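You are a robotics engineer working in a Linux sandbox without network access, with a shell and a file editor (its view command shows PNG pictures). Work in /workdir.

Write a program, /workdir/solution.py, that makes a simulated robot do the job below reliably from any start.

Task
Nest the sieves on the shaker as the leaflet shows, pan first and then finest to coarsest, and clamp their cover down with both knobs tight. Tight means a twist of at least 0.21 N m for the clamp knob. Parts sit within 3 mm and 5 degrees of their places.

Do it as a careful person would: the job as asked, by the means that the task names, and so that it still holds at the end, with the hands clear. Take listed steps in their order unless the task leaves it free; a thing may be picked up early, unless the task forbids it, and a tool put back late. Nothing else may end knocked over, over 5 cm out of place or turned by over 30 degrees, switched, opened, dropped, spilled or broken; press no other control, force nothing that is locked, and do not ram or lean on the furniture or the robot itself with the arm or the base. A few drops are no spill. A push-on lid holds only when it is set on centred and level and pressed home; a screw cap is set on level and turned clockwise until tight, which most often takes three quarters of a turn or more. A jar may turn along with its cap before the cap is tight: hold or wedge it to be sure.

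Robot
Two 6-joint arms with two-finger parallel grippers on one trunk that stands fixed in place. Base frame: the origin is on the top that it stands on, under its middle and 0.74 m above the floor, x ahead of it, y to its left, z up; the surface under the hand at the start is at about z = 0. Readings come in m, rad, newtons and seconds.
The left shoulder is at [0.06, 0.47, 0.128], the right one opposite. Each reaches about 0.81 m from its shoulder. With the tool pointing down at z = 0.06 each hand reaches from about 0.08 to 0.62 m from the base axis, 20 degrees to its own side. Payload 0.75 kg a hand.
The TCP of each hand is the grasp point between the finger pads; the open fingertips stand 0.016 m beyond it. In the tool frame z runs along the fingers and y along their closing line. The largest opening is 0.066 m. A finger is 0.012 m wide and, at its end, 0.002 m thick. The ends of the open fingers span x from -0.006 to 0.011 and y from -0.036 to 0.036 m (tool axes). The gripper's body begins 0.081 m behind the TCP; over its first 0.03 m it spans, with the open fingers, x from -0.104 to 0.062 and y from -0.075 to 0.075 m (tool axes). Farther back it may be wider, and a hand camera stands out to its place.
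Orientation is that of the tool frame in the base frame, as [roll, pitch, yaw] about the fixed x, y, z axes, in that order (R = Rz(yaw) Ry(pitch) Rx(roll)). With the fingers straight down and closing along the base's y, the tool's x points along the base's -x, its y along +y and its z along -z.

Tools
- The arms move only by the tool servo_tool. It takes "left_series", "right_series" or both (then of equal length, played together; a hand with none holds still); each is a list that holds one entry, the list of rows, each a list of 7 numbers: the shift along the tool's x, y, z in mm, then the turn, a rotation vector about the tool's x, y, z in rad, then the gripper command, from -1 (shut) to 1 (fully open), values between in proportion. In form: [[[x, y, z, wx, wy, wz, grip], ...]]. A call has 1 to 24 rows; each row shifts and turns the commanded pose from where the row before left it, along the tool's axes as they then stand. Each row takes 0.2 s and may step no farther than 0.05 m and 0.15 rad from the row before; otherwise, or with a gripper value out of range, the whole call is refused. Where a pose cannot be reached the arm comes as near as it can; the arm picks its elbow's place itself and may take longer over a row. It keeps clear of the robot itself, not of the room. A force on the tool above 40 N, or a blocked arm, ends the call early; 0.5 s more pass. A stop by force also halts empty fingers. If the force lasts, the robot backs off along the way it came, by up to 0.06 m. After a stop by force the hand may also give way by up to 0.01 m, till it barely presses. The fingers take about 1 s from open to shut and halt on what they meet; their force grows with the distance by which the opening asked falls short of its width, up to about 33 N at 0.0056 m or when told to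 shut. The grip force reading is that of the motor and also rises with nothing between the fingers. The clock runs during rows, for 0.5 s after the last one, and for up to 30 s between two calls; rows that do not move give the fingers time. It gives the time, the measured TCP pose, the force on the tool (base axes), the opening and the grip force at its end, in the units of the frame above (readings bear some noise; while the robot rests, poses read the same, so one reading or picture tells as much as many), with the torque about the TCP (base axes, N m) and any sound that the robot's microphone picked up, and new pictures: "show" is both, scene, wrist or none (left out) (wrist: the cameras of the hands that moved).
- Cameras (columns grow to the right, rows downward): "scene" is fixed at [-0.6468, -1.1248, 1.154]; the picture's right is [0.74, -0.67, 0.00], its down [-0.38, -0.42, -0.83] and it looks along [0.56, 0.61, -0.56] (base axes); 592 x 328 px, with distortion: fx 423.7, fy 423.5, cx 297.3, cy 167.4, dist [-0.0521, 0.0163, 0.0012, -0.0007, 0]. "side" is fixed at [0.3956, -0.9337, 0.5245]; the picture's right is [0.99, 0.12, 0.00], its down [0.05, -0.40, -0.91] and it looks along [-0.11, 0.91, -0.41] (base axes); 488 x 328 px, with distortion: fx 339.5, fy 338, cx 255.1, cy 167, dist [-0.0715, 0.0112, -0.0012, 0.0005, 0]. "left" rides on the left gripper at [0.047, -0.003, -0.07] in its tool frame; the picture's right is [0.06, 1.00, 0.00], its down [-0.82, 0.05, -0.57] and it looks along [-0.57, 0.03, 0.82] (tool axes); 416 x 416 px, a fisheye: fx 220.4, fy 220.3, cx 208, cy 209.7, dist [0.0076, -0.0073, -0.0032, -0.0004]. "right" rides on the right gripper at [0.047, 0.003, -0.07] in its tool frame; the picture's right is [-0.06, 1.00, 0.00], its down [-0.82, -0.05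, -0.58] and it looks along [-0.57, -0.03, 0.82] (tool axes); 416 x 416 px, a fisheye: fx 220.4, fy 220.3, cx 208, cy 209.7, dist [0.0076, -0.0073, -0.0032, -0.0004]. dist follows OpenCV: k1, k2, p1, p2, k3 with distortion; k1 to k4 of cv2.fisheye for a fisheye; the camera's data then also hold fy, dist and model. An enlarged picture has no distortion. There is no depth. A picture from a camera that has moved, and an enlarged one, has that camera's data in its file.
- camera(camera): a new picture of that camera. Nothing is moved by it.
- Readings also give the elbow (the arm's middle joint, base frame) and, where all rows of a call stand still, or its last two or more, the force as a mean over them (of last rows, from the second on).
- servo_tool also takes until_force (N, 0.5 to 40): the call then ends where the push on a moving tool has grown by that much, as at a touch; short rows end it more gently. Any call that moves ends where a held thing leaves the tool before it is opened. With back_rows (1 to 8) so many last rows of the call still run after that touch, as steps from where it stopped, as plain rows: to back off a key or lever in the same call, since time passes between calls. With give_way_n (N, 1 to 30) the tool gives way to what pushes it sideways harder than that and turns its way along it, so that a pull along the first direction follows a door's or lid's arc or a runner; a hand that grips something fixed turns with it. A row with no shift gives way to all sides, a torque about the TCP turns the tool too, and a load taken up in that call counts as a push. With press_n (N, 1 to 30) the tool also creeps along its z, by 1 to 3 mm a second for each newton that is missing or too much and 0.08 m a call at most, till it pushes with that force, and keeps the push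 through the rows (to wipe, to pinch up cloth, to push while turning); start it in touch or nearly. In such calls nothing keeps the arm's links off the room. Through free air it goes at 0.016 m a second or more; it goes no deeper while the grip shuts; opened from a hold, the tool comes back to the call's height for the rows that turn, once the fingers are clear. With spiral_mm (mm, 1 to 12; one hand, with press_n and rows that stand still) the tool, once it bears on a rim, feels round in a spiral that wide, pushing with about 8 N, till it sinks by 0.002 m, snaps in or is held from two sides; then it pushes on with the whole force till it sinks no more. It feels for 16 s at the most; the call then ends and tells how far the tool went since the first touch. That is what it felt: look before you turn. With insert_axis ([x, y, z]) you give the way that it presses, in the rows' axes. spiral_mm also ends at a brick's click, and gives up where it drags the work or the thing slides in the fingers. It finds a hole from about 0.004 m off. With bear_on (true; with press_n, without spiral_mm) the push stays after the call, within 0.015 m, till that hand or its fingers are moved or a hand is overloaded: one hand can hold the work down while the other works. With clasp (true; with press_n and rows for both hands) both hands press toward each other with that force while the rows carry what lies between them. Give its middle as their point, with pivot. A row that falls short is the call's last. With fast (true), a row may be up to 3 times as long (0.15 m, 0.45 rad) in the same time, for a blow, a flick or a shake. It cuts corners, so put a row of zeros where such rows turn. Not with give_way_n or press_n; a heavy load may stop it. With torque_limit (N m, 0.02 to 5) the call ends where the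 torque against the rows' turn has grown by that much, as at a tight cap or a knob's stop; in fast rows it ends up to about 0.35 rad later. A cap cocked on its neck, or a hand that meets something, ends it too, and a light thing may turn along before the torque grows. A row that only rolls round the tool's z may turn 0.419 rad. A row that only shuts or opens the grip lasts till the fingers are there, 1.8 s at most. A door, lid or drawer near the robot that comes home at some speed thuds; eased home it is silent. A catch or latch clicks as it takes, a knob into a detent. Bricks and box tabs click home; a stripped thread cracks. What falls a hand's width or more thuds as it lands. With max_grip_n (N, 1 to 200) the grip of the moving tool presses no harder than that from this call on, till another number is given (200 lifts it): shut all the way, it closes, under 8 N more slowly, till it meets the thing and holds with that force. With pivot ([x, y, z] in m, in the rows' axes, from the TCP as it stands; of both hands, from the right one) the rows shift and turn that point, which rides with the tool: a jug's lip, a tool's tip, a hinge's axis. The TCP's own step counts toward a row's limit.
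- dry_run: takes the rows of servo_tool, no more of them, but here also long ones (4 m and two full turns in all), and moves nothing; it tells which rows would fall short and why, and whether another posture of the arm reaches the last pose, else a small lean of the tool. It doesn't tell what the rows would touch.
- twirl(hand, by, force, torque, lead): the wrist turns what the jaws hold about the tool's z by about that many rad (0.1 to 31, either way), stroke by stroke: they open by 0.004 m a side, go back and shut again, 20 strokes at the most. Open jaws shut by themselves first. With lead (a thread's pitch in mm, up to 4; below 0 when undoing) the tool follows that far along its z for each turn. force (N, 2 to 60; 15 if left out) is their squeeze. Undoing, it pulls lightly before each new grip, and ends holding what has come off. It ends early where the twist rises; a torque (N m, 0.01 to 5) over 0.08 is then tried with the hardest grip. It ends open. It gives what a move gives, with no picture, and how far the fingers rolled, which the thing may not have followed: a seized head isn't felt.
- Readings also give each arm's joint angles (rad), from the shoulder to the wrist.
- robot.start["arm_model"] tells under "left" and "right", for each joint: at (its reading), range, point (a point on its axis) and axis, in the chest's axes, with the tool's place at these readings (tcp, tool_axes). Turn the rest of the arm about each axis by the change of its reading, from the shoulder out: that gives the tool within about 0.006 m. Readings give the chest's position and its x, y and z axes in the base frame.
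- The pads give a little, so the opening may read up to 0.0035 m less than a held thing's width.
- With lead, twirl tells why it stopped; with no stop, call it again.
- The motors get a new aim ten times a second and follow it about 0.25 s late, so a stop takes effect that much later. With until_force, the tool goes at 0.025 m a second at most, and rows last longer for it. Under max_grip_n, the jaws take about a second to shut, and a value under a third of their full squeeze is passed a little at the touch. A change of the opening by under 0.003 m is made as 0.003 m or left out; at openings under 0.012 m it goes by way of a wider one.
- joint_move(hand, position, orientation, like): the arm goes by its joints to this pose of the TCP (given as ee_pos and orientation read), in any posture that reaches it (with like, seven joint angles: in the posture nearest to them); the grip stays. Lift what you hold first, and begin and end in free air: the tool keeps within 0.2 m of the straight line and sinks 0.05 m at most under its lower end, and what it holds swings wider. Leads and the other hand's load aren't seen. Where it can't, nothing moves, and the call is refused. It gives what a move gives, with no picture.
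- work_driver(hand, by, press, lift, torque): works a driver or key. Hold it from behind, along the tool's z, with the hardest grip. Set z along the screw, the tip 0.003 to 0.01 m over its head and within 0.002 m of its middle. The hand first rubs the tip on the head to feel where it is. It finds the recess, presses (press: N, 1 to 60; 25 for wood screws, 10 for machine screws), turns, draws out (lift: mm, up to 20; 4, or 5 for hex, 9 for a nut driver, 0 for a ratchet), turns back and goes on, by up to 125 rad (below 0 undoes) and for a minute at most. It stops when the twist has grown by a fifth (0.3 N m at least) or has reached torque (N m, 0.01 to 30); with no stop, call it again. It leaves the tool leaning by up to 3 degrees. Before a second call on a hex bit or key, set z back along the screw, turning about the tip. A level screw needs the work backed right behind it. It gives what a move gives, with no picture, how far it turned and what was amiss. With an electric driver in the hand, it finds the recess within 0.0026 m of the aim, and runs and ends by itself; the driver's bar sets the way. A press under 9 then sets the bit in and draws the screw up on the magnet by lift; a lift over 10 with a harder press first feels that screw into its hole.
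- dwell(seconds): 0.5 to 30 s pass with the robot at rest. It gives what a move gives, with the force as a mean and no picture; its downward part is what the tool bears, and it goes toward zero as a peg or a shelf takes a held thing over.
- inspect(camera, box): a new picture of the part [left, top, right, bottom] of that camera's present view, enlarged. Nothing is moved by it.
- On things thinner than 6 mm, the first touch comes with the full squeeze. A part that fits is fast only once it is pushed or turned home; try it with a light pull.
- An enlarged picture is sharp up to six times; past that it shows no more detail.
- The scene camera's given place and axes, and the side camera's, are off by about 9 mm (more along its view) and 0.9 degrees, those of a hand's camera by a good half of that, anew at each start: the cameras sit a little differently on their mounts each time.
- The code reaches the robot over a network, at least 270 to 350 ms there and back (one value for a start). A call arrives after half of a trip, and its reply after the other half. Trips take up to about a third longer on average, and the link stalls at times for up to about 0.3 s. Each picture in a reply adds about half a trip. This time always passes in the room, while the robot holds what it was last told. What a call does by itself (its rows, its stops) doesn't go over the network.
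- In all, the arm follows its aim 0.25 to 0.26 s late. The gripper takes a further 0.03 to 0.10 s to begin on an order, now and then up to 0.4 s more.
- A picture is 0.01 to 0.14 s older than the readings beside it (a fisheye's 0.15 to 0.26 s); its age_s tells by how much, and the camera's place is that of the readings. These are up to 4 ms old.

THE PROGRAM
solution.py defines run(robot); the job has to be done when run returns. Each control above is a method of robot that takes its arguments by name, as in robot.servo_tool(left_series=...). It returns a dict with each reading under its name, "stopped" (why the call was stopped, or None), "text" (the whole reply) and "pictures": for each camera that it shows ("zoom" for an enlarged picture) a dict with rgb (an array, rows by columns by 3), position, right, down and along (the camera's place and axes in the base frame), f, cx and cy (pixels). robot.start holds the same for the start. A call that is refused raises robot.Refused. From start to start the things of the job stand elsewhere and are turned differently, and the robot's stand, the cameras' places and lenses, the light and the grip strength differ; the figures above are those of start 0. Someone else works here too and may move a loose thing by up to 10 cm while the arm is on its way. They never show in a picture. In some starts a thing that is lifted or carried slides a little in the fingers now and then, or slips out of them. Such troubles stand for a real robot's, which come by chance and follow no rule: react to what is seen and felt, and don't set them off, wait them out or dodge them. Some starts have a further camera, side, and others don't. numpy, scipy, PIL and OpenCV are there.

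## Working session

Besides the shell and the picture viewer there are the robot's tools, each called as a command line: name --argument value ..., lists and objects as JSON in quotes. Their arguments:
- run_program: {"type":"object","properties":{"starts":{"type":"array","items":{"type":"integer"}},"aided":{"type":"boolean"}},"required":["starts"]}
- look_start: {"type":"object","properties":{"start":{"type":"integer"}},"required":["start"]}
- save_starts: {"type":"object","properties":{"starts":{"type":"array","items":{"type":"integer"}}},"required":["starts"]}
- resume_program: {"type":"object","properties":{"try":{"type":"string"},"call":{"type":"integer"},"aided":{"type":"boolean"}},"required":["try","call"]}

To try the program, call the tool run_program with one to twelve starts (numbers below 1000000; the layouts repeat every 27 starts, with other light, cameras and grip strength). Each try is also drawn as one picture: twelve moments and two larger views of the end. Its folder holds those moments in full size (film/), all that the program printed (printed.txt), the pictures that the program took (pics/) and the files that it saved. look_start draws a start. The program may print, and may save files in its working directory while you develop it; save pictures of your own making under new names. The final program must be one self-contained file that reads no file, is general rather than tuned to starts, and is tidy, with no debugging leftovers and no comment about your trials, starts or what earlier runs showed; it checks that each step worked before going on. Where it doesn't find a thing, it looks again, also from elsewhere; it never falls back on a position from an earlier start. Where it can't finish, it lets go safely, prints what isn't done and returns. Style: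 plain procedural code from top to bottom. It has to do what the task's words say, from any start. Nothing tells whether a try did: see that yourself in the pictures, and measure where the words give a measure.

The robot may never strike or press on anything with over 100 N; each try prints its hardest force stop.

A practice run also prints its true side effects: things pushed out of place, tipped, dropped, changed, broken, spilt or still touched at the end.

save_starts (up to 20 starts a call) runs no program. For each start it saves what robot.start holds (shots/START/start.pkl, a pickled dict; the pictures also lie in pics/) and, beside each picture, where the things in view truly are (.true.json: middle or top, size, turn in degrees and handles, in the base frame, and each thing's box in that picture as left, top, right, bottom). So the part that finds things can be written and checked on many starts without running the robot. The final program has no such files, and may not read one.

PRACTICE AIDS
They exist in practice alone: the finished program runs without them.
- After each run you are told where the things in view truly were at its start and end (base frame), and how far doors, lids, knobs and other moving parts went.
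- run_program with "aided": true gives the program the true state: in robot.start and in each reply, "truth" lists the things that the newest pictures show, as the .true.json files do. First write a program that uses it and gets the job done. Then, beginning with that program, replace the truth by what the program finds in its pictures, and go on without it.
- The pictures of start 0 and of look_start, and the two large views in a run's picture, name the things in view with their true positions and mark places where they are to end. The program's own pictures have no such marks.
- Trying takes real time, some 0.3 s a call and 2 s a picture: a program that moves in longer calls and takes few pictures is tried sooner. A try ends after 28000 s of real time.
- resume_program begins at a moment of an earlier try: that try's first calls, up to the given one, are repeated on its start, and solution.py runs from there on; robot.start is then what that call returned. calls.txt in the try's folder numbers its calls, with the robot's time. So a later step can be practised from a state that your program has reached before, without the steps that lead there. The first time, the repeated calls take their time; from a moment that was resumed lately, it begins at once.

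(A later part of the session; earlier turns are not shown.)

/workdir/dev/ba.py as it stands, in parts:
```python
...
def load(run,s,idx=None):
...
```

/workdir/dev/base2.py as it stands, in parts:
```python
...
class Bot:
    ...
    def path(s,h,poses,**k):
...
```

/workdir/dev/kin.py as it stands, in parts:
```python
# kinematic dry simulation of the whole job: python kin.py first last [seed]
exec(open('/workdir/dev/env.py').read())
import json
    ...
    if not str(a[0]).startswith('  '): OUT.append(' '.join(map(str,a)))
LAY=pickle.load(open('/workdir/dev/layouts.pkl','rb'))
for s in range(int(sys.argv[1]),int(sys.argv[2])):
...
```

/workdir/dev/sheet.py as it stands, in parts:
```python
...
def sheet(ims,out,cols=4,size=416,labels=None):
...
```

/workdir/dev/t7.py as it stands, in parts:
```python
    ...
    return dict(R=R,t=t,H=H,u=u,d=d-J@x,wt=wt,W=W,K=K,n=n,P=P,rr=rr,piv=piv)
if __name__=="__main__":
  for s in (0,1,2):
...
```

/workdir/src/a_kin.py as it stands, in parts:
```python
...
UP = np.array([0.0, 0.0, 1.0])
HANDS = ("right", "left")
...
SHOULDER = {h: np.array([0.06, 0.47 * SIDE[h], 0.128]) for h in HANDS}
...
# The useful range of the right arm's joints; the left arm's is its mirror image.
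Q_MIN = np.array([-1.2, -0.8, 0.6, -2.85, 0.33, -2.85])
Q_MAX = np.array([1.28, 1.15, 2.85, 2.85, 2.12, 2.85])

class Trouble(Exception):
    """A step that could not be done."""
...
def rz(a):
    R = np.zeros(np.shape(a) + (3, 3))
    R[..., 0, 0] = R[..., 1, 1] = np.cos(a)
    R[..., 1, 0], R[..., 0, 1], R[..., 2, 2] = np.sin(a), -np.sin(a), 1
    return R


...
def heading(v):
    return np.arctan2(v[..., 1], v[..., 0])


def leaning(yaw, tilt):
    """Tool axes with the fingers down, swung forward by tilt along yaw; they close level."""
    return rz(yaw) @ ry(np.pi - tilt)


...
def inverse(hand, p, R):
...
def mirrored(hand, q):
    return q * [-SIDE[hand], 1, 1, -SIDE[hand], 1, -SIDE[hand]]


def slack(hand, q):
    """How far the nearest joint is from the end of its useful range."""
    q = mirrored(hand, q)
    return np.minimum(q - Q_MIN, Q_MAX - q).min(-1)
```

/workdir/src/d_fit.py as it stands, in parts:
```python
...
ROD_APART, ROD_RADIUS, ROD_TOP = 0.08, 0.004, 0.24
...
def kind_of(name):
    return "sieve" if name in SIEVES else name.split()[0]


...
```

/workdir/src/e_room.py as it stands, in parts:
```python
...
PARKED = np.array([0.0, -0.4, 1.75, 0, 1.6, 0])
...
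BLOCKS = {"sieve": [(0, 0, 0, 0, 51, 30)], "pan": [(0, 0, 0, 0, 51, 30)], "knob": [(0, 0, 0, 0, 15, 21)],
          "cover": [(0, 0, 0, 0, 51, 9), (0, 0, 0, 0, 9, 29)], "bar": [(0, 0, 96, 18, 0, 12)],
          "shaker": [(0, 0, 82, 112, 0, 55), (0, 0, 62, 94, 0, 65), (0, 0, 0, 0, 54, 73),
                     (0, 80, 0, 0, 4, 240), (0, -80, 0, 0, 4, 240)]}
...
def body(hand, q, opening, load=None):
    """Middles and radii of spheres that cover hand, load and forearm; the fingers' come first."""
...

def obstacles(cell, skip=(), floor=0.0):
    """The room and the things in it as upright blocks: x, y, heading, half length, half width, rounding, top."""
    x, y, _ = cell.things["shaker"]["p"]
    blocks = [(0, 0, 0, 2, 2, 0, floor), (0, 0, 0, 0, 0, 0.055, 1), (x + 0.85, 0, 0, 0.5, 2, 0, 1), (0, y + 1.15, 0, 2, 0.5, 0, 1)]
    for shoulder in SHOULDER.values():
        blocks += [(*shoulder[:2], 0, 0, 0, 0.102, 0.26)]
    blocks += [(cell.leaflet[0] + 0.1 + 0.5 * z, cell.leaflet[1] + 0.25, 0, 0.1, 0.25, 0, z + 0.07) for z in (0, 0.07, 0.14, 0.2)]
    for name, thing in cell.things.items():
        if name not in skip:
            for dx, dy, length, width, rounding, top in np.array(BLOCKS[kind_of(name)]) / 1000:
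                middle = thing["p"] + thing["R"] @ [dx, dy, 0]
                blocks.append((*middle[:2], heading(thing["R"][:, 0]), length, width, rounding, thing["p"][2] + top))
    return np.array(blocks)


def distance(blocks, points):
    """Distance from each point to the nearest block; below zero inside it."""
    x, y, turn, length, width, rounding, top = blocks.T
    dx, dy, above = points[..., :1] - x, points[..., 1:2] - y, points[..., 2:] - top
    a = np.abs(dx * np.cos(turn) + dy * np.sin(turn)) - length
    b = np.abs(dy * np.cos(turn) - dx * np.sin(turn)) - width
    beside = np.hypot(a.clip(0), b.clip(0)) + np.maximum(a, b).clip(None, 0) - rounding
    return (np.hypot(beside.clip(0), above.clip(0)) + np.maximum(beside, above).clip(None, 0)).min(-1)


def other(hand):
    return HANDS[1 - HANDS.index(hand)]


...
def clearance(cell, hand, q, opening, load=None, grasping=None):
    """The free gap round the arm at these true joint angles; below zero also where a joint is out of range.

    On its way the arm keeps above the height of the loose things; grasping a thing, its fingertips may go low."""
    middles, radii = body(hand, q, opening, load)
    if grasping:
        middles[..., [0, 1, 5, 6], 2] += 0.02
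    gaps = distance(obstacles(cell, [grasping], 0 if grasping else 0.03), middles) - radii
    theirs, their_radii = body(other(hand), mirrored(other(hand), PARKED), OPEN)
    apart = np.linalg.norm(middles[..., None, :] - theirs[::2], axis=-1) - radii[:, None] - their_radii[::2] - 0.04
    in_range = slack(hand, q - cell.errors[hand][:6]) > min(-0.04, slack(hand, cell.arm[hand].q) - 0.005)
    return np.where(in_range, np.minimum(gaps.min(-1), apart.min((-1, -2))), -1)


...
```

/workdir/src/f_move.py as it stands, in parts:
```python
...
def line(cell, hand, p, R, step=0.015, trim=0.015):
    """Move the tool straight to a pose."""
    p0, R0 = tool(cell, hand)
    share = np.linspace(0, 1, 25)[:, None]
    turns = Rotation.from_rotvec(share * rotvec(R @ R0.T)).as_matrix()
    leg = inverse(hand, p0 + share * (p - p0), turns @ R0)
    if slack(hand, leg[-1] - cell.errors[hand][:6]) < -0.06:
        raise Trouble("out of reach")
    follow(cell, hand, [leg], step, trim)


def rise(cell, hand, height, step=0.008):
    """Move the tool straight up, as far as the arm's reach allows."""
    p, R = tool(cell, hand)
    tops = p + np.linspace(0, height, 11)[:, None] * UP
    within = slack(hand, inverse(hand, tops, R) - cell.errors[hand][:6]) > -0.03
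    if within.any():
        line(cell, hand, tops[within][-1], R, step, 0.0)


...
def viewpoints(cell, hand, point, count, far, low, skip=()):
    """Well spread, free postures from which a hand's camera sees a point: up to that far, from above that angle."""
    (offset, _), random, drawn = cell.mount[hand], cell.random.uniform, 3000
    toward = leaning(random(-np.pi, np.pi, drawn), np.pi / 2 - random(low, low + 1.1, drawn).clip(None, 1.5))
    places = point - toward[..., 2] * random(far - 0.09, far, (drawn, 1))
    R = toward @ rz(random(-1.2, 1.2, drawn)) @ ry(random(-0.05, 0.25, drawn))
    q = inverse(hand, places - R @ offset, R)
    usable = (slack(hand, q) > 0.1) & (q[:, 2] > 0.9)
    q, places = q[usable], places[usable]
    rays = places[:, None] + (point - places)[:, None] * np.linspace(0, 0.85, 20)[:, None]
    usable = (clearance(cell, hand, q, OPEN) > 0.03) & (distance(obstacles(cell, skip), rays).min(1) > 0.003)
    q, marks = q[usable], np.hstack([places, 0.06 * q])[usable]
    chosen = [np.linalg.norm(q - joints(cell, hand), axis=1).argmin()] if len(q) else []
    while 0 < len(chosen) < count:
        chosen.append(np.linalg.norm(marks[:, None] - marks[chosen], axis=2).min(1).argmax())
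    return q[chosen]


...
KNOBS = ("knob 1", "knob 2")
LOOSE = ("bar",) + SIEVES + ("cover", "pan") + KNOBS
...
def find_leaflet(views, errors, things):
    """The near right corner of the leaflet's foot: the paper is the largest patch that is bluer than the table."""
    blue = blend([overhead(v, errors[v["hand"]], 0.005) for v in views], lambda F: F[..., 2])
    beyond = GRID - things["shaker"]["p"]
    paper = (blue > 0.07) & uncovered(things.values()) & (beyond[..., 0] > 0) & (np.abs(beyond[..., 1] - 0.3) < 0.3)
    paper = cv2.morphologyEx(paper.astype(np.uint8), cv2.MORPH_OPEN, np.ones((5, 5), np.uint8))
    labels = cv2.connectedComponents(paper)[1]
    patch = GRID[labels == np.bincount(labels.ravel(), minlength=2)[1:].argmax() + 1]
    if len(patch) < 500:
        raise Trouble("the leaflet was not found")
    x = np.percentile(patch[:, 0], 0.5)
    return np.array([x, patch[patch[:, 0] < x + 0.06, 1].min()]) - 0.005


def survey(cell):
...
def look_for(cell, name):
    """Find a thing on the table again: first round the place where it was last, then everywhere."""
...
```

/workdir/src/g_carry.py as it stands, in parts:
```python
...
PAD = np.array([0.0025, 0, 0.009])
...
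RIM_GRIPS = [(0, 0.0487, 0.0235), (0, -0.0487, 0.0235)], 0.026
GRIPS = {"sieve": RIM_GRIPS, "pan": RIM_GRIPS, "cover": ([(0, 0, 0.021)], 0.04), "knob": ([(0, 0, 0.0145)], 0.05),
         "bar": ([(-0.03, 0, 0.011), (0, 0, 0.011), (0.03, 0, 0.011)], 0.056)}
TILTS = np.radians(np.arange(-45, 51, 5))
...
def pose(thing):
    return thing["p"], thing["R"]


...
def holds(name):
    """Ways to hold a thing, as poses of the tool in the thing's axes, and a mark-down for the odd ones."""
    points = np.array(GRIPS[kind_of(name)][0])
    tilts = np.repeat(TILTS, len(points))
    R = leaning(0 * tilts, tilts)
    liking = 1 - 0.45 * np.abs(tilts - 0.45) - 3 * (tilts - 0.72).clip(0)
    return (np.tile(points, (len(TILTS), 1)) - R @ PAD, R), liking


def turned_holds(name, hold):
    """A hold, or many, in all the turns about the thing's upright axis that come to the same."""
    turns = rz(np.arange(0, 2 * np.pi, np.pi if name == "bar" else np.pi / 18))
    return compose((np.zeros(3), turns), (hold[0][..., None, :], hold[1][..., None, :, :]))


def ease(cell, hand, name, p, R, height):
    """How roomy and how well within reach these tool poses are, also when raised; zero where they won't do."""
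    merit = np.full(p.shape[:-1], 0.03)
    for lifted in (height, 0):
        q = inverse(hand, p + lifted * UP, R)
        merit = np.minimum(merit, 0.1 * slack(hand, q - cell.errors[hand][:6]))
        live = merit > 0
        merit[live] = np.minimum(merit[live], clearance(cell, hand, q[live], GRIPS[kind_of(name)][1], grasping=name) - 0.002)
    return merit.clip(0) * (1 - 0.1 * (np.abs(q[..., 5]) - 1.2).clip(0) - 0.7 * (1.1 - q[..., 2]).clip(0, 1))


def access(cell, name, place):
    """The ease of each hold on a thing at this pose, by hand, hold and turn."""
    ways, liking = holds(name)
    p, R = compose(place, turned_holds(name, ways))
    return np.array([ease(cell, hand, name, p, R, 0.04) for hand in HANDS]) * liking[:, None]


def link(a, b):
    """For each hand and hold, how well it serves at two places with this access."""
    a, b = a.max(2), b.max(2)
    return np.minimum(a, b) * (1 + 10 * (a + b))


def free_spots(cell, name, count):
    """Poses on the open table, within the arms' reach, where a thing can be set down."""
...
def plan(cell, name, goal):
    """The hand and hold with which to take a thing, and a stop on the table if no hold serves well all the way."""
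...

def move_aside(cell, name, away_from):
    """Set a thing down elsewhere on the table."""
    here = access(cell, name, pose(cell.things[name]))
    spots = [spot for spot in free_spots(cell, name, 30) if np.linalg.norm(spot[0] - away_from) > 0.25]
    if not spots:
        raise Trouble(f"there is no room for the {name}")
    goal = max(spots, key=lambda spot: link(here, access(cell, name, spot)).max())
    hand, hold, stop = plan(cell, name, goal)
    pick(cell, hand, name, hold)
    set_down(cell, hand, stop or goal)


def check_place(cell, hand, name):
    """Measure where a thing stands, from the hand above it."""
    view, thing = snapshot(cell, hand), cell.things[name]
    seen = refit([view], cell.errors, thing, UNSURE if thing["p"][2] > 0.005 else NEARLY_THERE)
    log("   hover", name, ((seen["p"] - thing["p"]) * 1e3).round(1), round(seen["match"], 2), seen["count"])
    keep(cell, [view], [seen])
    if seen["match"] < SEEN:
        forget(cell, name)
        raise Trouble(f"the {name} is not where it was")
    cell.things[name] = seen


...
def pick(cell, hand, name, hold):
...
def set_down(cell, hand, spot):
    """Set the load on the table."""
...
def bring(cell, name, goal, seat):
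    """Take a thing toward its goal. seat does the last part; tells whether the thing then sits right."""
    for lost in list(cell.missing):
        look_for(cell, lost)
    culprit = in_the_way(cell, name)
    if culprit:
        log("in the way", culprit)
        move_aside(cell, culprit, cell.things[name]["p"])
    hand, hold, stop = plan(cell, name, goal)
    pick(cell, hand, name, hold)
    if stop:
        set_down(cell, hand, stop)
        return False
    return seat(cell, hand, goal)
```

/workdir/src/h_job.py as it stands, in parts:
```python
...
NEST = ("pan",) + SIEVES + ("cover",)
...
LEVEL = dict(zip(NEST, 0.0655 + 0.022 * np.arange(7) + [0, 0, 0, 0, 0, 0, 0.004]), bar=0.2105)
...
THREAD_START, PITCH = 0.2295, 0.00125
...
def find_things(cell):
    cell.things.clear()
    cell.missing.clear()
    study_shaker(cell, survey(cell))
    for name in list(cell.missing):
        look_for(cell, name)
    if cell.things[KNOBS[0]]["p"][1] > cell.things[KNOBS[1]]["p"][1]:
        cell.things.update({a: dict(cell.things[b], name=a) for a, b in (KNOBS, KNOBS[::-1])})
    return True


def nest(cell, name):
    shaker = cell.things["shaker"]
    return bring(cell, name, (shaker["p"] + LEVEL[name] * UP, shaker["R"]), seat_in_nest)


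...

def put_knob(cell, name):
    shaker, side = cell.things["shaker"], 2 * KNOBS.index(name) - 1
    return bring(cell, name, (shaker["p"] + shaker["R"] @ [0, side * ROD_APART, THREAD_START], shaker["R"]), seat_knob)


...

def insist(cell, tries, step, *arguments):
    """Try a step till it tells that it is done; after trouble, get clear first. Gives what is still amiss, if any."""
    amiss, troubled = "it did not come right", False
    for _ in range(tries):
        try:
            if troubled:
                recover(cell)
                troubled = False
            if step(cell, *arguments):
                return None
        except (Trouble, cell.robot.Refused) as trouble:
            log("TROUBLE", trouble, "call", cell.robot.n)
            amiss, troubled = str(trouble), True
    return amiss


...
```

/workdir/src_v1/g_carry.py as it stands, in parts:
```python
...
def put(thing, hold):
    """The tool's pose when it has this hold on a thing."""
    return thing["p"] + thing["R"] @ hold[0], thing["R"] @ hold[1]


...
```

```bash
cd /workdir && export OMP_NUM_THREADS=1 OPENBLAS_NUM_THREADS=1; (timeout 570 python dev/kin.py 0 12 > /tmp/k1.txt 2>&1 &) ; timeout 570 python dev/kin.py 12 24 > /tmp/k2.txt 2>&1; sleep 3; cat /tmp/k1.txt /tmp/k2.txt | cut -c1-420
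```

```text
The nest is clamped and both knobs are tight.
0 cpu 16 rows 2426 stops ['bar left', 'knob 2 right'] tilts [40, 40, 40, 25, 40, 25, 30, 20, 30, 35, 40, 25] 
The nest is clamped and both knobs are tight.
1 cpu 16 rows 2359 stops ['knob 2 right'] tilts [40, 40, 40, 25, 40, 25, 30, 45, 30, 30, 25] 
Not done: lay the bar, put on knob 1, put on knob 2, run down knob 1, run down knob 2, tighten the knobs (the bar is out of reach).
2 cpu 14 rows 782 stops ['orange right'] tilts [40, 40, 35, 25, 25, 35, 25, 30] 
     TROUBLE the bar is out of reach call 107 
     TROUBLE the bar is out of reach call 109 
     TROUBLE the bar is out of reach call 111 
     TROUBLE the bar is out of reach call 113 
     TROUBLE the bar is out of reach call 115 {'bar': array([ 0.58, -0.01]), 'blue': array([0.21, 0.39]), 'green': array([ 0.24, -0.13]), 'yellow': array([0.42, 0.23]), 'orange': array([ 0.13, -0.3 ]), 'red': array([0.15, 0.18]), 'shaker': array([0.43, 0.04]), 'cover': array([0.41, 0.46]), 'pan': array([ 0.42, -0.35]), 'knob 1': array([ 0.55, -0.17]), 'knob 2': array([ 0.16, -0.01])}
The nest is clamped and both knobs are tight.
3 cpu 18 rows 2417 stops ['orange right', 'knob 2 right'] tilts [45, 40, 40, 25, 25, 35, 25, 25, 25, 40, 25, 40] 
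Not done: put on knob 2, run down knob 1, run down knob 2, tighten the knobs (the knob 2 is out of reach).
4 cpu 20 rows 1005 stops ['pan right', 'orange right'] tilts [25, 40, 40, 40, 25, 35, 35, 25, 25, 15, 40] 
     TROUBLE the knob 2 is out of reach call 141 
     TROUBLE the knob 2 is out of reach call 143 
     TROUBLE the knob 2 is out of reach call 145 
     TROUBLE the knob 2 is out of reach call 147 
     TROUBLE the knob 2 is out of reach call 149 {'bar': array([0.22, 0.13]), 'blue': array([0.23, 0.47]), 'green': array([ 0.34, -0.14]), 'yellow': array([0.43, 0.38]), 'orange': array([ 0.33, -0.32]), 'red': array([0.24, 0.3 ]), 'shaker': array([0.43, 0.09]), 'cover': array([0.39, 0.56]), 'pan': array([ 0.5 , -0.26]), 'knob 1': array([ 0.49, -0.14]), 'knob 2': array([0.58, 0.05])}
The nest is clamped and both knobs are tight.
5 cpu 13 rows 2330 stops ['knob 2 right'] tilts [40, 40, 35, 25, 40, 25, 30, 30, 35, 25, 35] 
The nest is clamped and both knobs are tight.
6 cpu 14 rows 2325 stops [] tilts [40, 40, 40, 25, 35, 25, 30, 25, 30, 30] 
The nest is clamped and both knobs are tight.
7 cpu 16 rows 2480 stops ['bar right', 'knob 2 right'] tilts [40, 40, 35, 35, 25, 30, 35, 25, 35, 25, 40, 25] 
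The nest is clamped and both knobs are tight.
8 cpu 12 rows 2253 stops [] tilts [40, 40, 35, 35, 30, 35, 40, 35, 40, 25] 
The nest is clamped and both knobs are tight.
9 cpu 19 rows 2334 stops ['orange right'] tilts [40, 40, 45, 25, 25, 40, 25, 25, 40, 40, 20] 
The nest is clamped and both knobs are tight.
10 cpu 14 rows 2385 stops ['knob 2 right'] tilts [35, 40, 35, 25, 40, 25, 30, 30, 30, 40, 40] 
The nest is clamped and both knobs are tight.
11 cpu 15 rows 2385 stops ['knob 2 right'] tilts [40, 40, 35, 25, 40, 25, 30, 40, 30, 25, 25] 
     bar right merit 0.0066 tilt 40.0 stop None call 98 
The nest is clamped and both knobs are tight.
12 cpu 17 rows 2421 stops ['knob 2 right'] tilts [15, 15, 30, 25, 25, 25, 25, 45, 25, 40, 35] 
     bar right merit 0.0036 tilt 45.0 stop None call 100 
The nest is clamped and both knobs are tight.
13 cpu 21 rows 2533 stops ['knob 1 left', 'knob 1 left'] tilts [15, 15, 45, 20, 20, 35, 35, -5, 10, 30, 35, 40] 
     green right merit 0.0043 tilt 45.0 stop None call 28 
     knob 1 left merit 0.0026 tilt 10.0 stop [0.2567 0.1788 0.    ] call 112 
The nest is clamped and both knobs are tight.
14 cpu 19 rows 2465 stops ['orange right', 'bar left', 'knob 2 right'] tilts [40, 40, 40, 25, 25, 40, 25, 30, 25, 30, 30, 35, 25] 
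Not done: lay the bar, put on knob 1, put on knob 2, run down knob 1, run down knob 2, tighten the knobs (the bar is out of reach).
15 cpu 13 rows 688 stops [] tilts [15, 15, 40, 15, 15, 25, 30] 
     TROUBLE the bar is out of reach call 93 
     TROUBLE the bar is out of reach call 95 
     TROUBLE the bar is out of reach call 97 
     TROUBLE the bar is out of reach call 99 
     TROUBLE the bar is out of reach call 101 {'bar': array([0.25, 0.04]), 'blue': array([0.15, 0.31]), 'green': array([0.12, 0.02]), 'yellow': array([0.41, 0.21]), 'orange': array([ 0.16, -0.3 ]), 'red': array([0.15, 0.18]), 'shaker': array([ 0.39, -0.01]), 'cover': array([0.38, 0.39]), 'pan': array([ 0.46, -0.28]), 'knob 1': array([ 0.33, -0.17]), 'knob 2': array([ 0.42, -0.16])}
The nest is clamped and both knobs are tight.
16 cpu 11 rows 2306 stops ['knob 2 right'] tilts [40, 40, 40, 30, 40, 25, 30, 30, 30, 25, 35] 
The nest is clamped and both knobs are tight.
17 cpu 17 rows 2501 stops ['pan right', 'orange right', 'knob 2 right'] tilts [40, 40, -5, 35, 25, 30, 30, 25, 25, 15, 40, 45, 20] 
     knob 2 right merit 0.0035 tilt 45.0 stop [0.2042 0.1107 0.    ] call 140 
The nest is clamped and both knobs are tight.
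18 cpu 16 rows 2424 stops ['orange right', 'knob 2 right'] tilts [40, 40, 40, 30, 25, 40, 25, 30, 30, 35, 30, 40] 
The nest is clamped and both knobs are tight.
19 cpu 13 rows 2220 stops [] tilts [40, 40, 35, 30, 40, 25, 30, 30, 30, 25] 
The nest is clamped and both knobs are tight.
20 cpu 14 rows 2378 stops ['knob 2 right'] tilts [40, 40, 40, 25, 40, 25, 30, 30, 35, 25, 40] 
The nest is clamped and both knobs are tight.
21 cpu 15 rows 2268 stops [] tilts [40, 40, 40, 25, 40, 25, 30, 30, 30, 20] 
The nest is clamped and both knobs are tight.
22 cpu 15 rows 2430 stops ['bar left', 'knob 2 right'] tilts [35, 40, 35, 25, 35, 25, 30, 20, 30, 30, 30, 25] 
The nest is clamped and both knobs are tight.
23 cpu 12 rows 2369 stops ['knob 2 right'] tilts [40, 35, 40, 25, 40, 25, 30, 30, 35, 35, 35] 
```

```bash
cd /workdir && python - <<'E'
import json,glob
for s in (0,2,4,13,17):
    T=json.load(open(f'shots/{s}/pics/000_scene.true.json'));T=T if isinstance(T,list) else T['things']
    print([t for t in T if 'leaf' in t['name']])
E
cat > dev/t48.py <<'E'
exec(open('/workdir/dev/env.py').read())
LAY=pickle.load(open('/workdir/dev/layouts.pkl','rb'))
def mk(s):
    things,leaf=LAY[s];things={k:dict(v) for k,v in things.items()}
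    return SimpleNamespace(things=things,leaflet=leaf,errors={h:np.zeros(12) for h in HANDS},arm={h:SimpleNamespace(q=mirrored(h,PARKED)) for h in HANDS},random=np.random.default_rng(0))
if __name__=='__main__':
  for s in range(24):
    c=mk(s);sh=c.things['shaker'];a0={n:access(c,n,pose(c.things[n])).max((1,2)) for n in LOOSE};o=''
    for n in NEST+('bar',)+KNOBS:
        a=access(c,n,pose(c.things[n])).max((1,2))
        goal=(sh['p']+LEVEL[n]*UP,sh['R']@rz(np.pi/2)) if n in LEVEL else (sh['p']+[0,ROD_APART*(2*KNOBS.index(n)-1),THREAD_START],sh['R'])
        b=access(c,n,goal).max((1,2))
        if a.max()<0.012 or b.max()<0.012: o+=f"  {n} {c.things[n]['p'][:2].round(2)} start {(a0[n]*1e3).round()} turn {(a*1e3).round()} goal {(b*1e3).round()}"
        c.things[n].update(p=goal[0],R=goal[1])
    print(s,sh['p'][:2].round(2),o)
E
python dev/t48.py
```

```text
[]
[{'name': 'leaflet', 'centre': [0.654, 0.342, 0.133], 'size': [0.42, 0.193, 0.265], 'yaw': -84.0, 'tilt': 0, 'foot_top_z': [0.0, 0.265], 'box': [250, 25, 351, 130]}]
[]
[{'name': 'leaflet', 'centre': [0.561, 0.339, 0.133], 'size': [0.42, 0.193, 0.265], 'yaw': -89.0, 'tilt': 0, 'foot_top_z': [0.0, 0.265], 'box': [273, 34, 360, 153]}]
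[]
0 [0.45 0.04] 
1 [0.44 0.04]   knob 2 [ 0.56 -0.1 ] start [10.  0.] turn [11.  0.] goal [ 0. 24.]
2 [0.43 0.04]   bar [ 0.58 -0.01] start [0. 0.] turn [0. 0.] goal [11. 18.]
3 [0.44 0.08] 
4 [0.43 0.09]   knob 2 [0.58 0.05] start [0. 0.] turn [0. 0.] goal [ 0. 24.]
5 [0.44 0.04] 
6 [0.43 0.04] 
7 [ 0.43 -0.  ] 
8 [ 0.44 -0.02] 
9 [0.44 0.09] 
10 [0.43 0.04] 
11 [0.43 0.04] 
12 [0.38 0.04]   bar [0.12 0.02] start [2. 0.] turn [3. 0.] goal [16. 20.]
13 [ 0.33 -0.06]   green [ 0.   -0.16] start [2. 0.] turn [2. 0.] goal [19. 11.]  knob 1 [0.08 0.08] start [1. 3.] turn [1. 9.] goal [24.  2.]  knob 2 [0.45 0.03] start [0. 3.] turn [0. 3.] goal [22. 24.]
14 [0.43 0.04] 
15 [ 0.39 -0.01]   bar [0.25 0.04] start [0. 0.] turn [0. 0.] goal [19. 18.]
16 [0.44 0.04] 
17 [0.43 0.09]   knob 1 [ 0.59 -0.01] start [3. 0.] turn [3. 0.] goal [21. 21.]
18 [0.44 0.04] 
19 [0.44 0.04] 
20 [0.44 0.04] 
21 [0.43 0.04] 
22 [0.44 0.04] 
23 [0.44 0.04] 
```

```bash
cd /workdir && python - <<'E'
def sub(f,a,b,n=1):
    s=open(f).read();assert s.count(a)>=1,(f,a);open(f,'w').write(s.replace(a,b) if n==0 else s.replace(a,b,n))
f='src/a_kin.py'
sub(f,'Q_MIN = np.array([-1.2, -0.8, 0.6, -2.85, 0.33, -2.85])','Q_MIN = np.array([-1.3, -0.85, 0.48, -2.92, 0.28, -2.92])')
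sub(f,'Q_MAX = np.array([1.28, 1.15, 2.85, 2.85, 2.12, 2.85])','Q_MAX = np.array([1.338, 1.205, 2.9, 2.92, 2.17, 2.92])')
f='src/e_room.py'
sub(f,'min(-0.04, slack(hand, cell.arm[hand].q) - 0.005)','min(0.008, slack(hand, cell.arm[hand].q) - 0.005)')
sub(f,'''    blocks += [(cell.leaflet[0] + 0.1 + 0.5 * z, cell.leaflet[1] + 0.25, 0, 0.1, 0.25, 0, z + 0.07) for z in (0, 0.07, 0.14, 0.2)]
''','''    for z in np.arange(0, 0.26, 0.03):
        blocks += [(cell.leaflet[0] + 0.1 + 0.7 * z, cell.leaflet[1] + 0.25, 0, 0.1, 0.25, 0, z + 0.03)]
''')
f='src/f_move.py'
sub(f,'cell.errors[hand][:6]) < -0.06:','cell.errors[hand][:6]) < -0.008:')
sub(f,'cell.errors[hand][:6]) > -0.03','cell.errors[hand][:6]) > 0')
sub(f,'(slack(hand, q) > 0.1)','(slack(hand, q) > 0.15)')
f='src/g_carry.py'
sub(f,'0.1 * slack(hand, q - cell.errors[hand][:6]))','0.1 * slack(hand, q - cell.errors[hand][:6]) - 0.0015)')
sub(f,'''"knob": ([(0, 0, 0.0145)], 0.05),
         "bar": ([(-0.03, 0, 0.011), (0, 0, 0.011), (0.03, 0, 0.011)], 0.056)}''','''"knob": ([(0, 0, 0.0145)], 0.044),
         "bar": ([(x, 0, 0.011) for x in (-0.07, -0.05, -0.03, 0, 0.03, 0.05, 0.07)], 0.049)}''')
E
python dev/t48.py
```

```text
0 [0.45 0.04] 
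1 [0.44 0.04] 
2 [0.43 0.04]   bar [ 0.58 -0.01] start [3. 0.] turn [3. 0.] goal [15. 19.]
3 [0.44 0.08] 
4 [0.43 0.09]   knob 2 [0.58 0.05] start [0. 0.] turn [0. 0.] goal [ 0. 22.]
5 [0.44 0.04] 
6 [0.43 0.04] 
7 [ 0.43 -0.  ] 
8 [ 0.44 -0.02] 
9 [0.44 0.09] 
10 [0.43 0.04] 
11 [0.43 0.04] 
12 [0.38 0.04] 
13 [ 0.33 -0.06]   green [ 0.   -0.16] start [4. 0.] turn [4. 0.] goal [19. 14.]  knob 2 [0.45 0.03] start [0. 5.] turn [0. 5.] goal [21. 22.]
14 [0.43 0.04] 
15 [ 0.39 -0.01]   bar [0.25 0.04] start [ 4. 10.] turn [ 4. 10.] goal [20. 19.]
16 [0.44 0.04] 
17 [0.43 0.09]   knob 1 [ 0.59 -0.01] start [5. 0.] turn [5. 0.] goal [19. 19.]
18 [0.44 0.04] 
19 [0.44 0.04] 
20 [0.44 0.04] 
21 [0.43 0.04] 
22 [0.44 0.04] 
23 [0.44 0.04] 
```

```bash
cd /workdir && cat > dev/t49.py <<'E'
__name__='x';exec(open('/workdir/dev/t48.py').read())
def why(s,name,top=6):
    c=mk(s);t=c.things[name];print(s,name,t['p'],c.leaflet,c.things['shaker']['p'])
    for hand in HANDS:
        yaw,tilt=[a.ravel() for a in np.meshgrid(np.radians(np.arange(0,360,3)),np.radians(np.arange(-55,61,2.5)))]
        R=leaning(yaw,tilt);p=t['p']+[0,0,0.0145]-R@PAD;q=inverse(hand,p,R);sl=slack(hand,q);ok=sl>0
        if not ok.any(): continue
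        q,sl,yaw,tilt=q[ok],sl[ok],yaw[ok],tilt[ok];cl=clearance(c,hand,q,0.044,grasping=name)
        for i in np.argsort(-np.minimum(cl,sl/5))[:top]:
            m,r=body(hand,q[i],0.044);m[[0,1,5,6],2]+=0.02;B=obstacles(c,[name]);g=np.array([distance(B[k:k+1],m)-r for k in range(len(B))]);b,j=np.unravel_index(g.argmin(),g.shape)
            print(' ',hand,np.degrees([yaw[i],tilt[i]]).round(),'slack %.2f clear %.4f'%(sl[i],cl[i]),'sphere',j,m[j].round(3),'block',B[b].round(3))
why(4,'knob 2');why(17,'knob 1',3);why(13,'knob 2',3)
E
python dev/t49.py; python - <<'E'
import cv2,sys
sys.path.insert(0,'/workdir/dev');from sheet import sheet
ims=[cv2.imread(f'/workdir/shots/{s}/pics/000_{c}.png')[...,::-1] for s,c in((4,'scene'),(17,'scene'))]
sheet(ims,'/workdir/v/a.png',2,750)
E
```

```text
4 knob 2 [0.5805 0.0549 0.    ] [0.562 0.145] [0.4327 0.0941 0.    ]
  right [57. 45.] slack 0.03 clear -0.0081 sphere 4 [0.518 0.035 0.069] block [0.433 0.094 0.006 0.082 0.112 0.    0.055]
  right [63. 48.] slack 0.05 clear -0.0100 sphere 4 [0.519 0.027 0.066] block [0.433 0.094 0.006 0.082 0.112 0.    0.055]
  right [60. 48.] slack 0.08 clear -0.0104 sphere 4 [0.518 0.03  0.066] block [0.433 0.094 0.006 0.082 0.112 0.    0.055]
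  right [57. 48.] slack 0.09 clear -0.0106 sphere 4 [0.516 0.033 0.066] block [0.433 0.094 0.006 0.082 0.112 0.    0.055]
  right [69. 50.] slack 0.03 clear -0.0110 sphere 4 [0.522 0.019 0.064] block [0.433 0.094 0.006 0.082 0.112 0.    0.055]
  right [54. 45.] slack 0.06 clear -0.0117 sphere 15 [ 0.525 -0.022  0.042] block [0.433 0.094 0.006 0.082 0.112 0.    0.055]
  left [279.  30.] slack 0.03 clear -0.0039 sphere 15 [0.567 0.138 0.066] block [0.683 0.395 0.    0.1   0.25  0.    0.06 ]
  left [282.  30.] slack 0.11 clear -0.0039 sphere 14 [0.623 0.119 0.113] block [0.725 0.395 0.    0.1   0.25  0.    0.12 ]
  left [102. -28.] slack 0.06 clear -0.0040 sphere 10 [0.623 0.119 0.113] block [0.725 0.395 0.    0.1   0.25  0.    0.12 ]
  left [285.  28.] slack 0.06 clear -0.0049 sphere 25 [0.456 0.211 0.207] block [0.432 0.174 0.006 0.    0.    0.004 0.24 ]
  left [285.  30.] slack 0.17 clear -0.0055 sphere 14 [0.62  0.121 0.113] block [0.725 0.395 0.    0.1   0.25  0.    0.12 ]
  left [105. -28.] slack 0.12 clear -0.0056 sphere 10 [0.62  0.121 0.113] block [0.725 0.395 0.    0.1   0.25  0.    0.12 ]
17 knob 1 [ 0.5857 -0.0123 -0.    ] [0.514 0.25 ] [ 0.4295  0.0896 -0.    ]
  right [78. 42.] slack 0.10 clear 0.0153 sphere 15 [ 0.566 -0.104  0.047] block [ 0.612 -0.175  0.     0.     0.     0.051  0.03 ]
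  right [75. 48.] slack 0.18 clear 0.0144 sphere 15 [ 0.561 -0.105  0.038] block [ 0.612 -0.175  0.     0.     0.     0.051  0.03 ]
  right [75. 45.] slack 0.17 clear 0.0143 sphere 3 [ 0.541 -0.036  0.05 ] block [0.43  0.09  0.003 0.082 0.112 0.    0.055]
  left [279.  50.] slack 0.03 clear 0.0016 sphere 25 [0.461 0.209 0.165] block [0.429 0.17  0.003 0.    0.    0.004 0.24 ]
  left [279.  53.] slack 0.05 clear 0.0003 sphere 10 [0.518 0.065 0.085] block [0.43  0.09  0.003 0.082 0.112 0.    0.055]
  left [282.  53.] slack 0.10 clear -0.0004 sphere 10 [0.514 0.062 0.085] block [0.43  0.09  0.003 0.062 0.094 0.    0.065]
13 knob 2 [ 0.4531  0.0336 -0.    ] [0.46  0.112] [ 0.3349 -0.0597 -0.    ]
  right [120.  53.] slack 0.02 clear 0.0054 sphere 3 [ 0.44  -0.018  0.045] block [ 0.335 -0.06  -0.001  0.082  0.112  0.     0.055]
  right [120.  50.] slack 0.03 clear 0.0047 sphere 3 [ 0.44  -0.017  0.046] block [ 0.335 -0.06  -0.001  0.082  0.112  0.     0.055]
  right [120.  55.] slack 0.02 clear 0.0035 sphere 15 [ 0.502 -0.052  0.025] block [0. 0. 0. 2. 2. 0. 0.]
  left [15.  0.] slack 0.08 clear 0.0151 sphere 3 [0.444 0.069 0.063] block [ 0.335 -0.06  -0.001  0.082  0.112  0.     0.055]
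  left [12.  0.] slack 0.07 clear 0.0157 sphere 15 [0.407 0.024 0.101] block [ 0.335 -0.06  -0.001  0.062  0.094  0.     0.065]
  left [9. 0.] slack 0.07 clear 0.0156 sphere 15 [0.406 0.026 0.101] block [ 0.335 -0.06  -0.001  0.062  0.094  0.     0.065]
```

View /workdir/v/a.png

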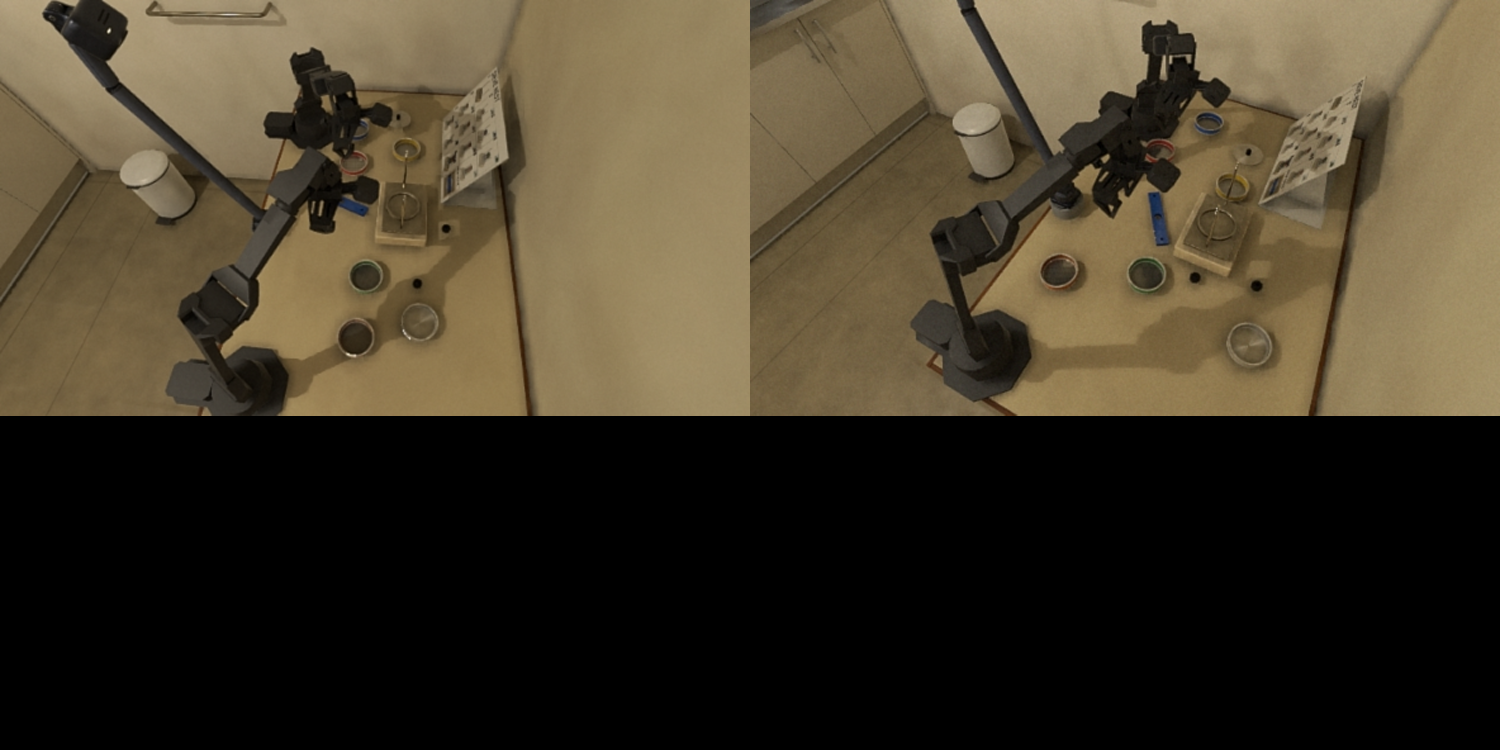

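```bash
cd /workdir && python - <<'E'
def sub(f,a,b,n=1):
    s=open(f).read();assert s.count(a)>=1,(f,a);open(f,'w').write(s.replace(a,b) if n==0 else s.replace(a,b,n))
def cut(f,a,b,new):
    s=open(f).read();i=s.index(a);j=s.index(b,i) if b else len(s);open(f,'w').write(s[:i]+new+s[j:])
f='src/e_room.py'
cut(f,'def obstacles(','def other(','''def obstacles(cell, skip=(), floor=0.0):
    """The room and the things in it as blocks: x, y, heading, half length, half width, rounding, top, slant."""
    x, y, _ = cell.things["shaker"]["p"]
    table, post = (0, 0, 0, 2, 2, 0, floor, 0), (0, 0, 0, 0, 0, 0.055, 1, 0)
    walls = [(x + 0.85, 0, 0, 0.5, 2, 0, 1, 0), (0, y + 1.15, 0, 2, 0.5, 0, 1, 0)]
    mounts = [(*shoulder[:2], 0, 0, 0, 0.102, 0.26, 0) for shoulder in SHOULDER.values()]
    blocks = [table, post, *walls, *mounts, (*cell.leaflet + [0.15, 0.25], 0, 0.15, 0.25, 0, 0.27, 0.72)]
    for name, thing in cell.things.items():
        if name not in skip:
            for dx, dy, length, width, rounding, top in np.array(BLOCKS[kind_of(name)]) / 1000:
                middle = thing["p"] + thing["R"] @ [dx, dy, 0]
                blocks.append((*middle[:2], heading(thing["R"][:, 0]), length, width, rounding, thing["p"][2] + top, 0))
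    return np.array(blocks)


def distance(blocks, points):
    """Distance from each point to the nearest block; below zero inside it."""
    x, y, turn, length, width, rounding, top, slant = blocks.T
    dx, dy, above = points[..., :1] - x - slant * points[..., 2:], points[..., 1:2] - y, points[..., 2:] - top
    a = (np.abs(dx * np.cos(turn) + dy * np.sin(turn)) - length) / np.hypot(1, slant)
    b = np.abs(dy * np.cos(turn) - dx * np.sin(turn)) - width
    beside = np.hypot(a.clip(0), b.clip(0)) + np.maximum(a, b).clip(None, 0) - rounding
    return (np.hypot(beside.clip(0), above.clip(0)) + np.maximum(beside, above).clip(None, 0)).min(-1)


''')
f='src/g_carry.py'
sub(f,'''        merit[live] = np.minimum(merit[live], clearance(cell, hand, q[live], GRIPS[kind_of(name)][1], grasping=name) - 0.002)
''','''        gap = clearance(cell, hand, q[live], GRIPS[kind_of(name)][1], grasping=name)
        merit[live] = np.minimum(merit[live], np.maximum(gap - 0.002, 0.2 * (gap + 0.004)))
''')
sub(f,'''    turns = rz(np.arange(0, 2 * np.pi, np.pi if name == "bar" else np.pi / 18))''','''    turns = rz(np.radians(np.arange(0, 360, {"bar": 180, "knob": 5}.get(kind_of(name), 10))))''')
sub(f,'''    liking = 1 - 0.45 * np.abs(tilts - 0.45) - 3 * (tilts - 0.72).clip(0)
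    return (np.tile(points, (len(TILTS), 1)) - R @ PAD, R), liking
''','''    points = np.tile(points, (len(TILTS), 1))
    liking = (1 - 0.45 * np.abs(tilts - 0.45) - 3 * (tilts - 0.72).clip(0)) * (1 - 150 * points[:, 0] ** 2)
    return (points - R @ PAD, R), liking
''')
E
python dev/t48.py | grep start; export OMP_NUM_THREADS=1 OPENBLAS_NUM_THREADS=1; (timeout 570 python dev/kin.py 0 12 > /tmp/k1.txt 2>&1 &) ; timeout 570 python dev/kin.py 12 24 > /tmp/k2.txt 2>&1; sleep 10; cat /tmp/k1.txt /tmp/k2.txt | grep -v "^The nest"| cut -c1-420
```

```text
2 [0.43 0.04]   bar [ 0.58 -0.01] start [1. 0.] turn [1. 0.] goal [11. 15.]
4 [0.43 0.09]   knob 2 [0.58 0.05] start [0. 1.] turn [0. 0.] goal [ 0. 22.]
12 [0.38 0.04]   bar [0.12 0.02] start [5. 0.] turn [6. 0.] goal [14. 17.]
13 [ 0.33 -0.06]   green [ 0.   -0.16] start [4. 0.] turn [4. 0.] goal [19. 14.]  knob 2 [0.45 0.03] start [0. 5.] turn [0. 5.] goal [21. 22.]
15 [ 0.39 -0.01]   bar [0.25 0.04] start [1. 3.] turn [1. 3.] goal [16. 15.]
17 [0.43 0.09]   knob 1 [ 0.59 -0.01] start [6. 0.] turn [6. 0.] goal [19. 19.]
0 cpu 17 rows 2409 stops ['bar left', 'knob 2 right'] tilts [40, 40, 40, 25, 40, 25, 30, 20, 30, 35, 40, 25] 
1 cpu 17 rows 2371 stops ['knob 2 right'] tilts [40, 40, 40, 25, 40, 25, 30, 40, 30, 30, 25] 
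2 cpu 16 rows 2383 stops ['orange right'] tilts [40, 40, 35, 25, 25, 40, 25, 30, 35, 30, 35] 
     bar right merit 0.0009 tilt 35.0 stop None call 109 
3 cpu 18 rows 2316 stops ['orange right', 'knob 2 right'] tilts [40, 40, 35, 25, 25, 30, 25, 25, 25, 40, 25, 35] 
Not done: put on knob 2, run down knob 1, run down knob 2, tighten the knobs (the knob 2 is out of reach).
4 cpu 31 rows 989 stops ['pan right', 'orange right'] tilts [25, 40, 40, 35, 25, 25, 30, 25, 25, 15, 40] 
     TROUBLE the knob 2 is out of reach call 141 
     TROUBLE the knob 2 is out of reach call 143 
     TROUBLE the knob 2 is out of reach call 145 
     TROUBLE the knob 2 is out of reach call 147 
     TROUBLE the knob 2 is out of reach call 149 {'bar': array([0.22, 0.13]), 'blue': array([0.23, 0.47]), 'green': array([ 0.34, -0.14]), 'yellow': array([0.43, 0.38]), 'orange': array([ 0.33, -0.32]), 'red': array([0.24, 0.3 ]), 'shaker': array([0.43, 0.09]), 'cover': array([0.39, 0.56]), 'pan': array([ 0.5 , -0.26]), 'knob 1': array([ 0.49, -0.14]), 'knob 2': array([0.58, 0.05])}
5 cpu 15 rows 2338 stops ['knob 2 right'] tilts [40, 40, 35, 25, 40, 25, 30, 25, 30, 25, 25] 
6 cpu 14 rows 2307 stops [] tilts [40, 40, 40, 25, 40, 25, 25, 25, 30, 30] 
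7 cpu 18 rows 2452 stops ['bar right', 'knob 2 right'] tilts [40, 40, 35, 35, 25, 30, 35, 20, 35, 25, 35, 25] 
8 cpu 12 rows 2244 stops [] tilts [40, 40, 35, 35, 25, 30, 35, 30, 40, 25] 
9 cpu 17 rows 2184 stops [] tilts [40, 40, 45, 25, 45, 25, 25, 35, 40, 25] 
10 cpu 15 rows 2367 stops ['knob 2 right'] tilts [40, 40, 40, 25, 40, 25, 30, 25, 30, 35, 35] 
12 cpu 18 rows 2393 stops ['knob 2 right'] tilts [15, 15, 30, 25, 25, 25, 25, 40, 25, 40, 30] 
     bar right merit 0.0065 tilt 40.0 stop None call 101 
13 cpu 18 rows 2436 stops ['knob 1 left'] tilts [15, 15, 45, 20, 20, 35, 35, 15, 5, 35, 40] 
     knob 1 left merit 0.0065 tilt 5.0 stop [0.2567 0.1788 0.    ] call 111 
14 cpu 20 rows 2471 stops ['orange right', 'bar left', 'knob 2 right'] tilts [40, 40, 40, 25, 25, 40, 25, 30, 20, 30, 30, 35, 25] 
15 cpu 13 rows 2200 stops [] tilts [15, 15, 40, 25, 15, 25, 30, 40, 25, 45] 
     bar left merit 0.0028 tilt 40.0 stop None call 96 
16 cpu 12 rows 2295 stops ['knob 2 right'] tilts [40, 40, 35, 30, 40, 25, 30, 30, 30, 25, 30] 
17 cpu 17 rows 2280 stops ['orange right', 'knob 2 right'] tilts [40, -5, 35, 25, 25, 30, 20, 25, 15, 40, 45, 25] 
18 cpu 15 rows 2384 stops ['knob 2 right'] tilts [40, 40, 40, 25, 35, 25, 30, 30, 30, 35, 35] 
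19 cpu 13 rows 2225 stops [] tilts [40, 40, 35, 25, 40, 25, 30, 30, 30, 25] 
20 cpu 17 rows 2384 stops ['knob 2 right'] tilts [40, 40, 40, 25, 40, 25, 30, 25, 30, 25, 35] 
21 cpu 16 rows 2255 stops [] tilts [40, 40, 40, 25, 40, 25, 30, 25, 30, 20] 
22 cpu 17 rows 2430 stops ['bar left', 'knob 2 right'] tilts [40, 40, 40, 25, 40, 25, 30, 25, 30, 30, 25, 25] 
23 cpu 11 rows 2318 stops [] tilts [40, 40, 40, 25, 40, 25, 30, 25, 30, 40] 
```

```bash
cd /workdir && python - <<'E'
def sub(f,a,b,n=1):
    s=open(f).read();assert s.count(a)>=1,(f,a);open(f,'w').write(s.replace(a,b) if n==0 else s.replace(a,b,n))
def cut(f,a,b,new):
    s=open(f).read();i=s.index(a);j=s.index(b,i) if b else len(s);open(f,'w').write(s[:i]+new+s[j:])
f='src/g_carry.py'
cut(f,'def move_aside(','def check_place','''def move_aside(cell, name, away_from):
    """Set a thing down in the open, where it is easy to take again."""
    here = access(cell, name, pose(cell.things[name]))
    spots = [spot for spot in free_spots(cell, name, 30) if np.linalg.norm(spot[0] - away_from) > 0.22]
    if not spots:
        raise Trouble(f"there is no room for the {name}")
    easy = [access(cell, name, spot) for spot in spots]
    goal = spots[np.argmax([link(here, there).max() * there.max((1, 2)).sum() for there in easy])]
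    hand, hold, stop = plan(cell, name, goal)
    pick(cell, hand, name, hold)
    set_down(cell, hand, stop or goal)


''')
sub(f,'''    for lost in list(cell.missing):
        look_for(cell, lost)
    culprit''','''    find_missing(cell)
    culprit''')
f='src/f_move.py'
open(f,'a').write('''
def find_missing(cell):
    for name in list(cell.missing):
        look_for(cell, name)


''')
s=open(f).read().replace('not found")\n\n\n\ndef find_missing','not found")\n\n\ndef find_missing');open(f,'w').write(s)
f='src/h_job.py'
sub(f,'''    for name in list(cell.missing):
        look_for(cell, name)
''','''    find_missing(cell)
''')
cut(f,'def nest(','def put_knob(','''def place_of(cell, name):
    """The pose at which a part is to be let go."""
    shaker = cell.things["shaker"]
    if name in KNOBS:
        return shaker["p"] + shaker["R"] @ [0, (2 * KNOBS.index(name) - 1) * ROD_APART, THREAD_START], shaker["R"]
    return shaker["p"] + LEVEL[name] * UP, shaker["R"] @ rz(np.pi / 2)


def fetch_knobs(cell):
    """Move a knob into the open now if the nest and the bar would stand between it and the hands."""
    find_missing(cell)
    later = SimpleNamespace(**dict(vars(cell), things={"shaker": cell.things["shaker"]}))
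    for name in ("red", "bar"):
        later.things[name] = dict(zip(("p", "R"), place_of(cell, name)))
    for name in KNOBS:
        there = pose(cell.things[name])
        if access(later, name, there).max() < min(0.003, 0.7 * access(cell, name, there).max()):
            move_aside(cell, name, cell.things["shaker"]["p"])
    return True


''')
cut(f,'def put_knob(','def insist(','''def put(cell, name, seat):
    return bring(cell, name, place_of(cell, name), seat)


# The first knob stops short of the bar, since one knob alone would tip it.
STEPS = ([("find the parts", find_things, ()), ("get the knobs within reach", fetch_knobs, ())]
         + [(f"nest the {name}", put, (name, seat_in_nest)) for name in NEST]
         + [("lay the bar", put, ("bar", seat_bar))] + [(f"put on {name}", put, (name, seat_knob)) for name in KNOBS]
         + [(f"run down {name}", run_knob, (name, gap)) for name, gap in zip(KNOBS, (0.0008, 0))]
         + [("tighten the knobs", tighten_knobs, ())])


''')
E
export OMP_NUM_THREADS=1 OPENBLAS_NUM_THREADS=1; python dev/kin.py 4 5 | cut -c1-400; ./b.sh full
```

```text
The nest is clamped and both knobs are tight.
4 cpu 51 rows 2337 stops ['orange right'] tilts [35, 45, 40, 35, 25, 25, 40, 25, 25, 15, 40, 25] 
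     knob 2 left merit 0.0009 tilt 35.0 stop None call 0 
     TROUBLE the knob 2 cannot be set there as it is held call 5 {'bar': array([0.22, 0.13]), 'blue': array([0.23, 0.47]), 'green': array([ 0.34, -0.14]), 'yellow': array([0.43, 0.38]), 'orange': array([ 0.33, -0.32]), 'red': array([0.24, 0.3 ]), 'shaker': array([0.43, 0.09]), 'cover': array([0.39, 0.56]), 'pan': array([ 0.5 , -0.26]), 'knob 1': array([ 0.49, -0.14]), 'knob 2': array([0.58, 0.05])
```

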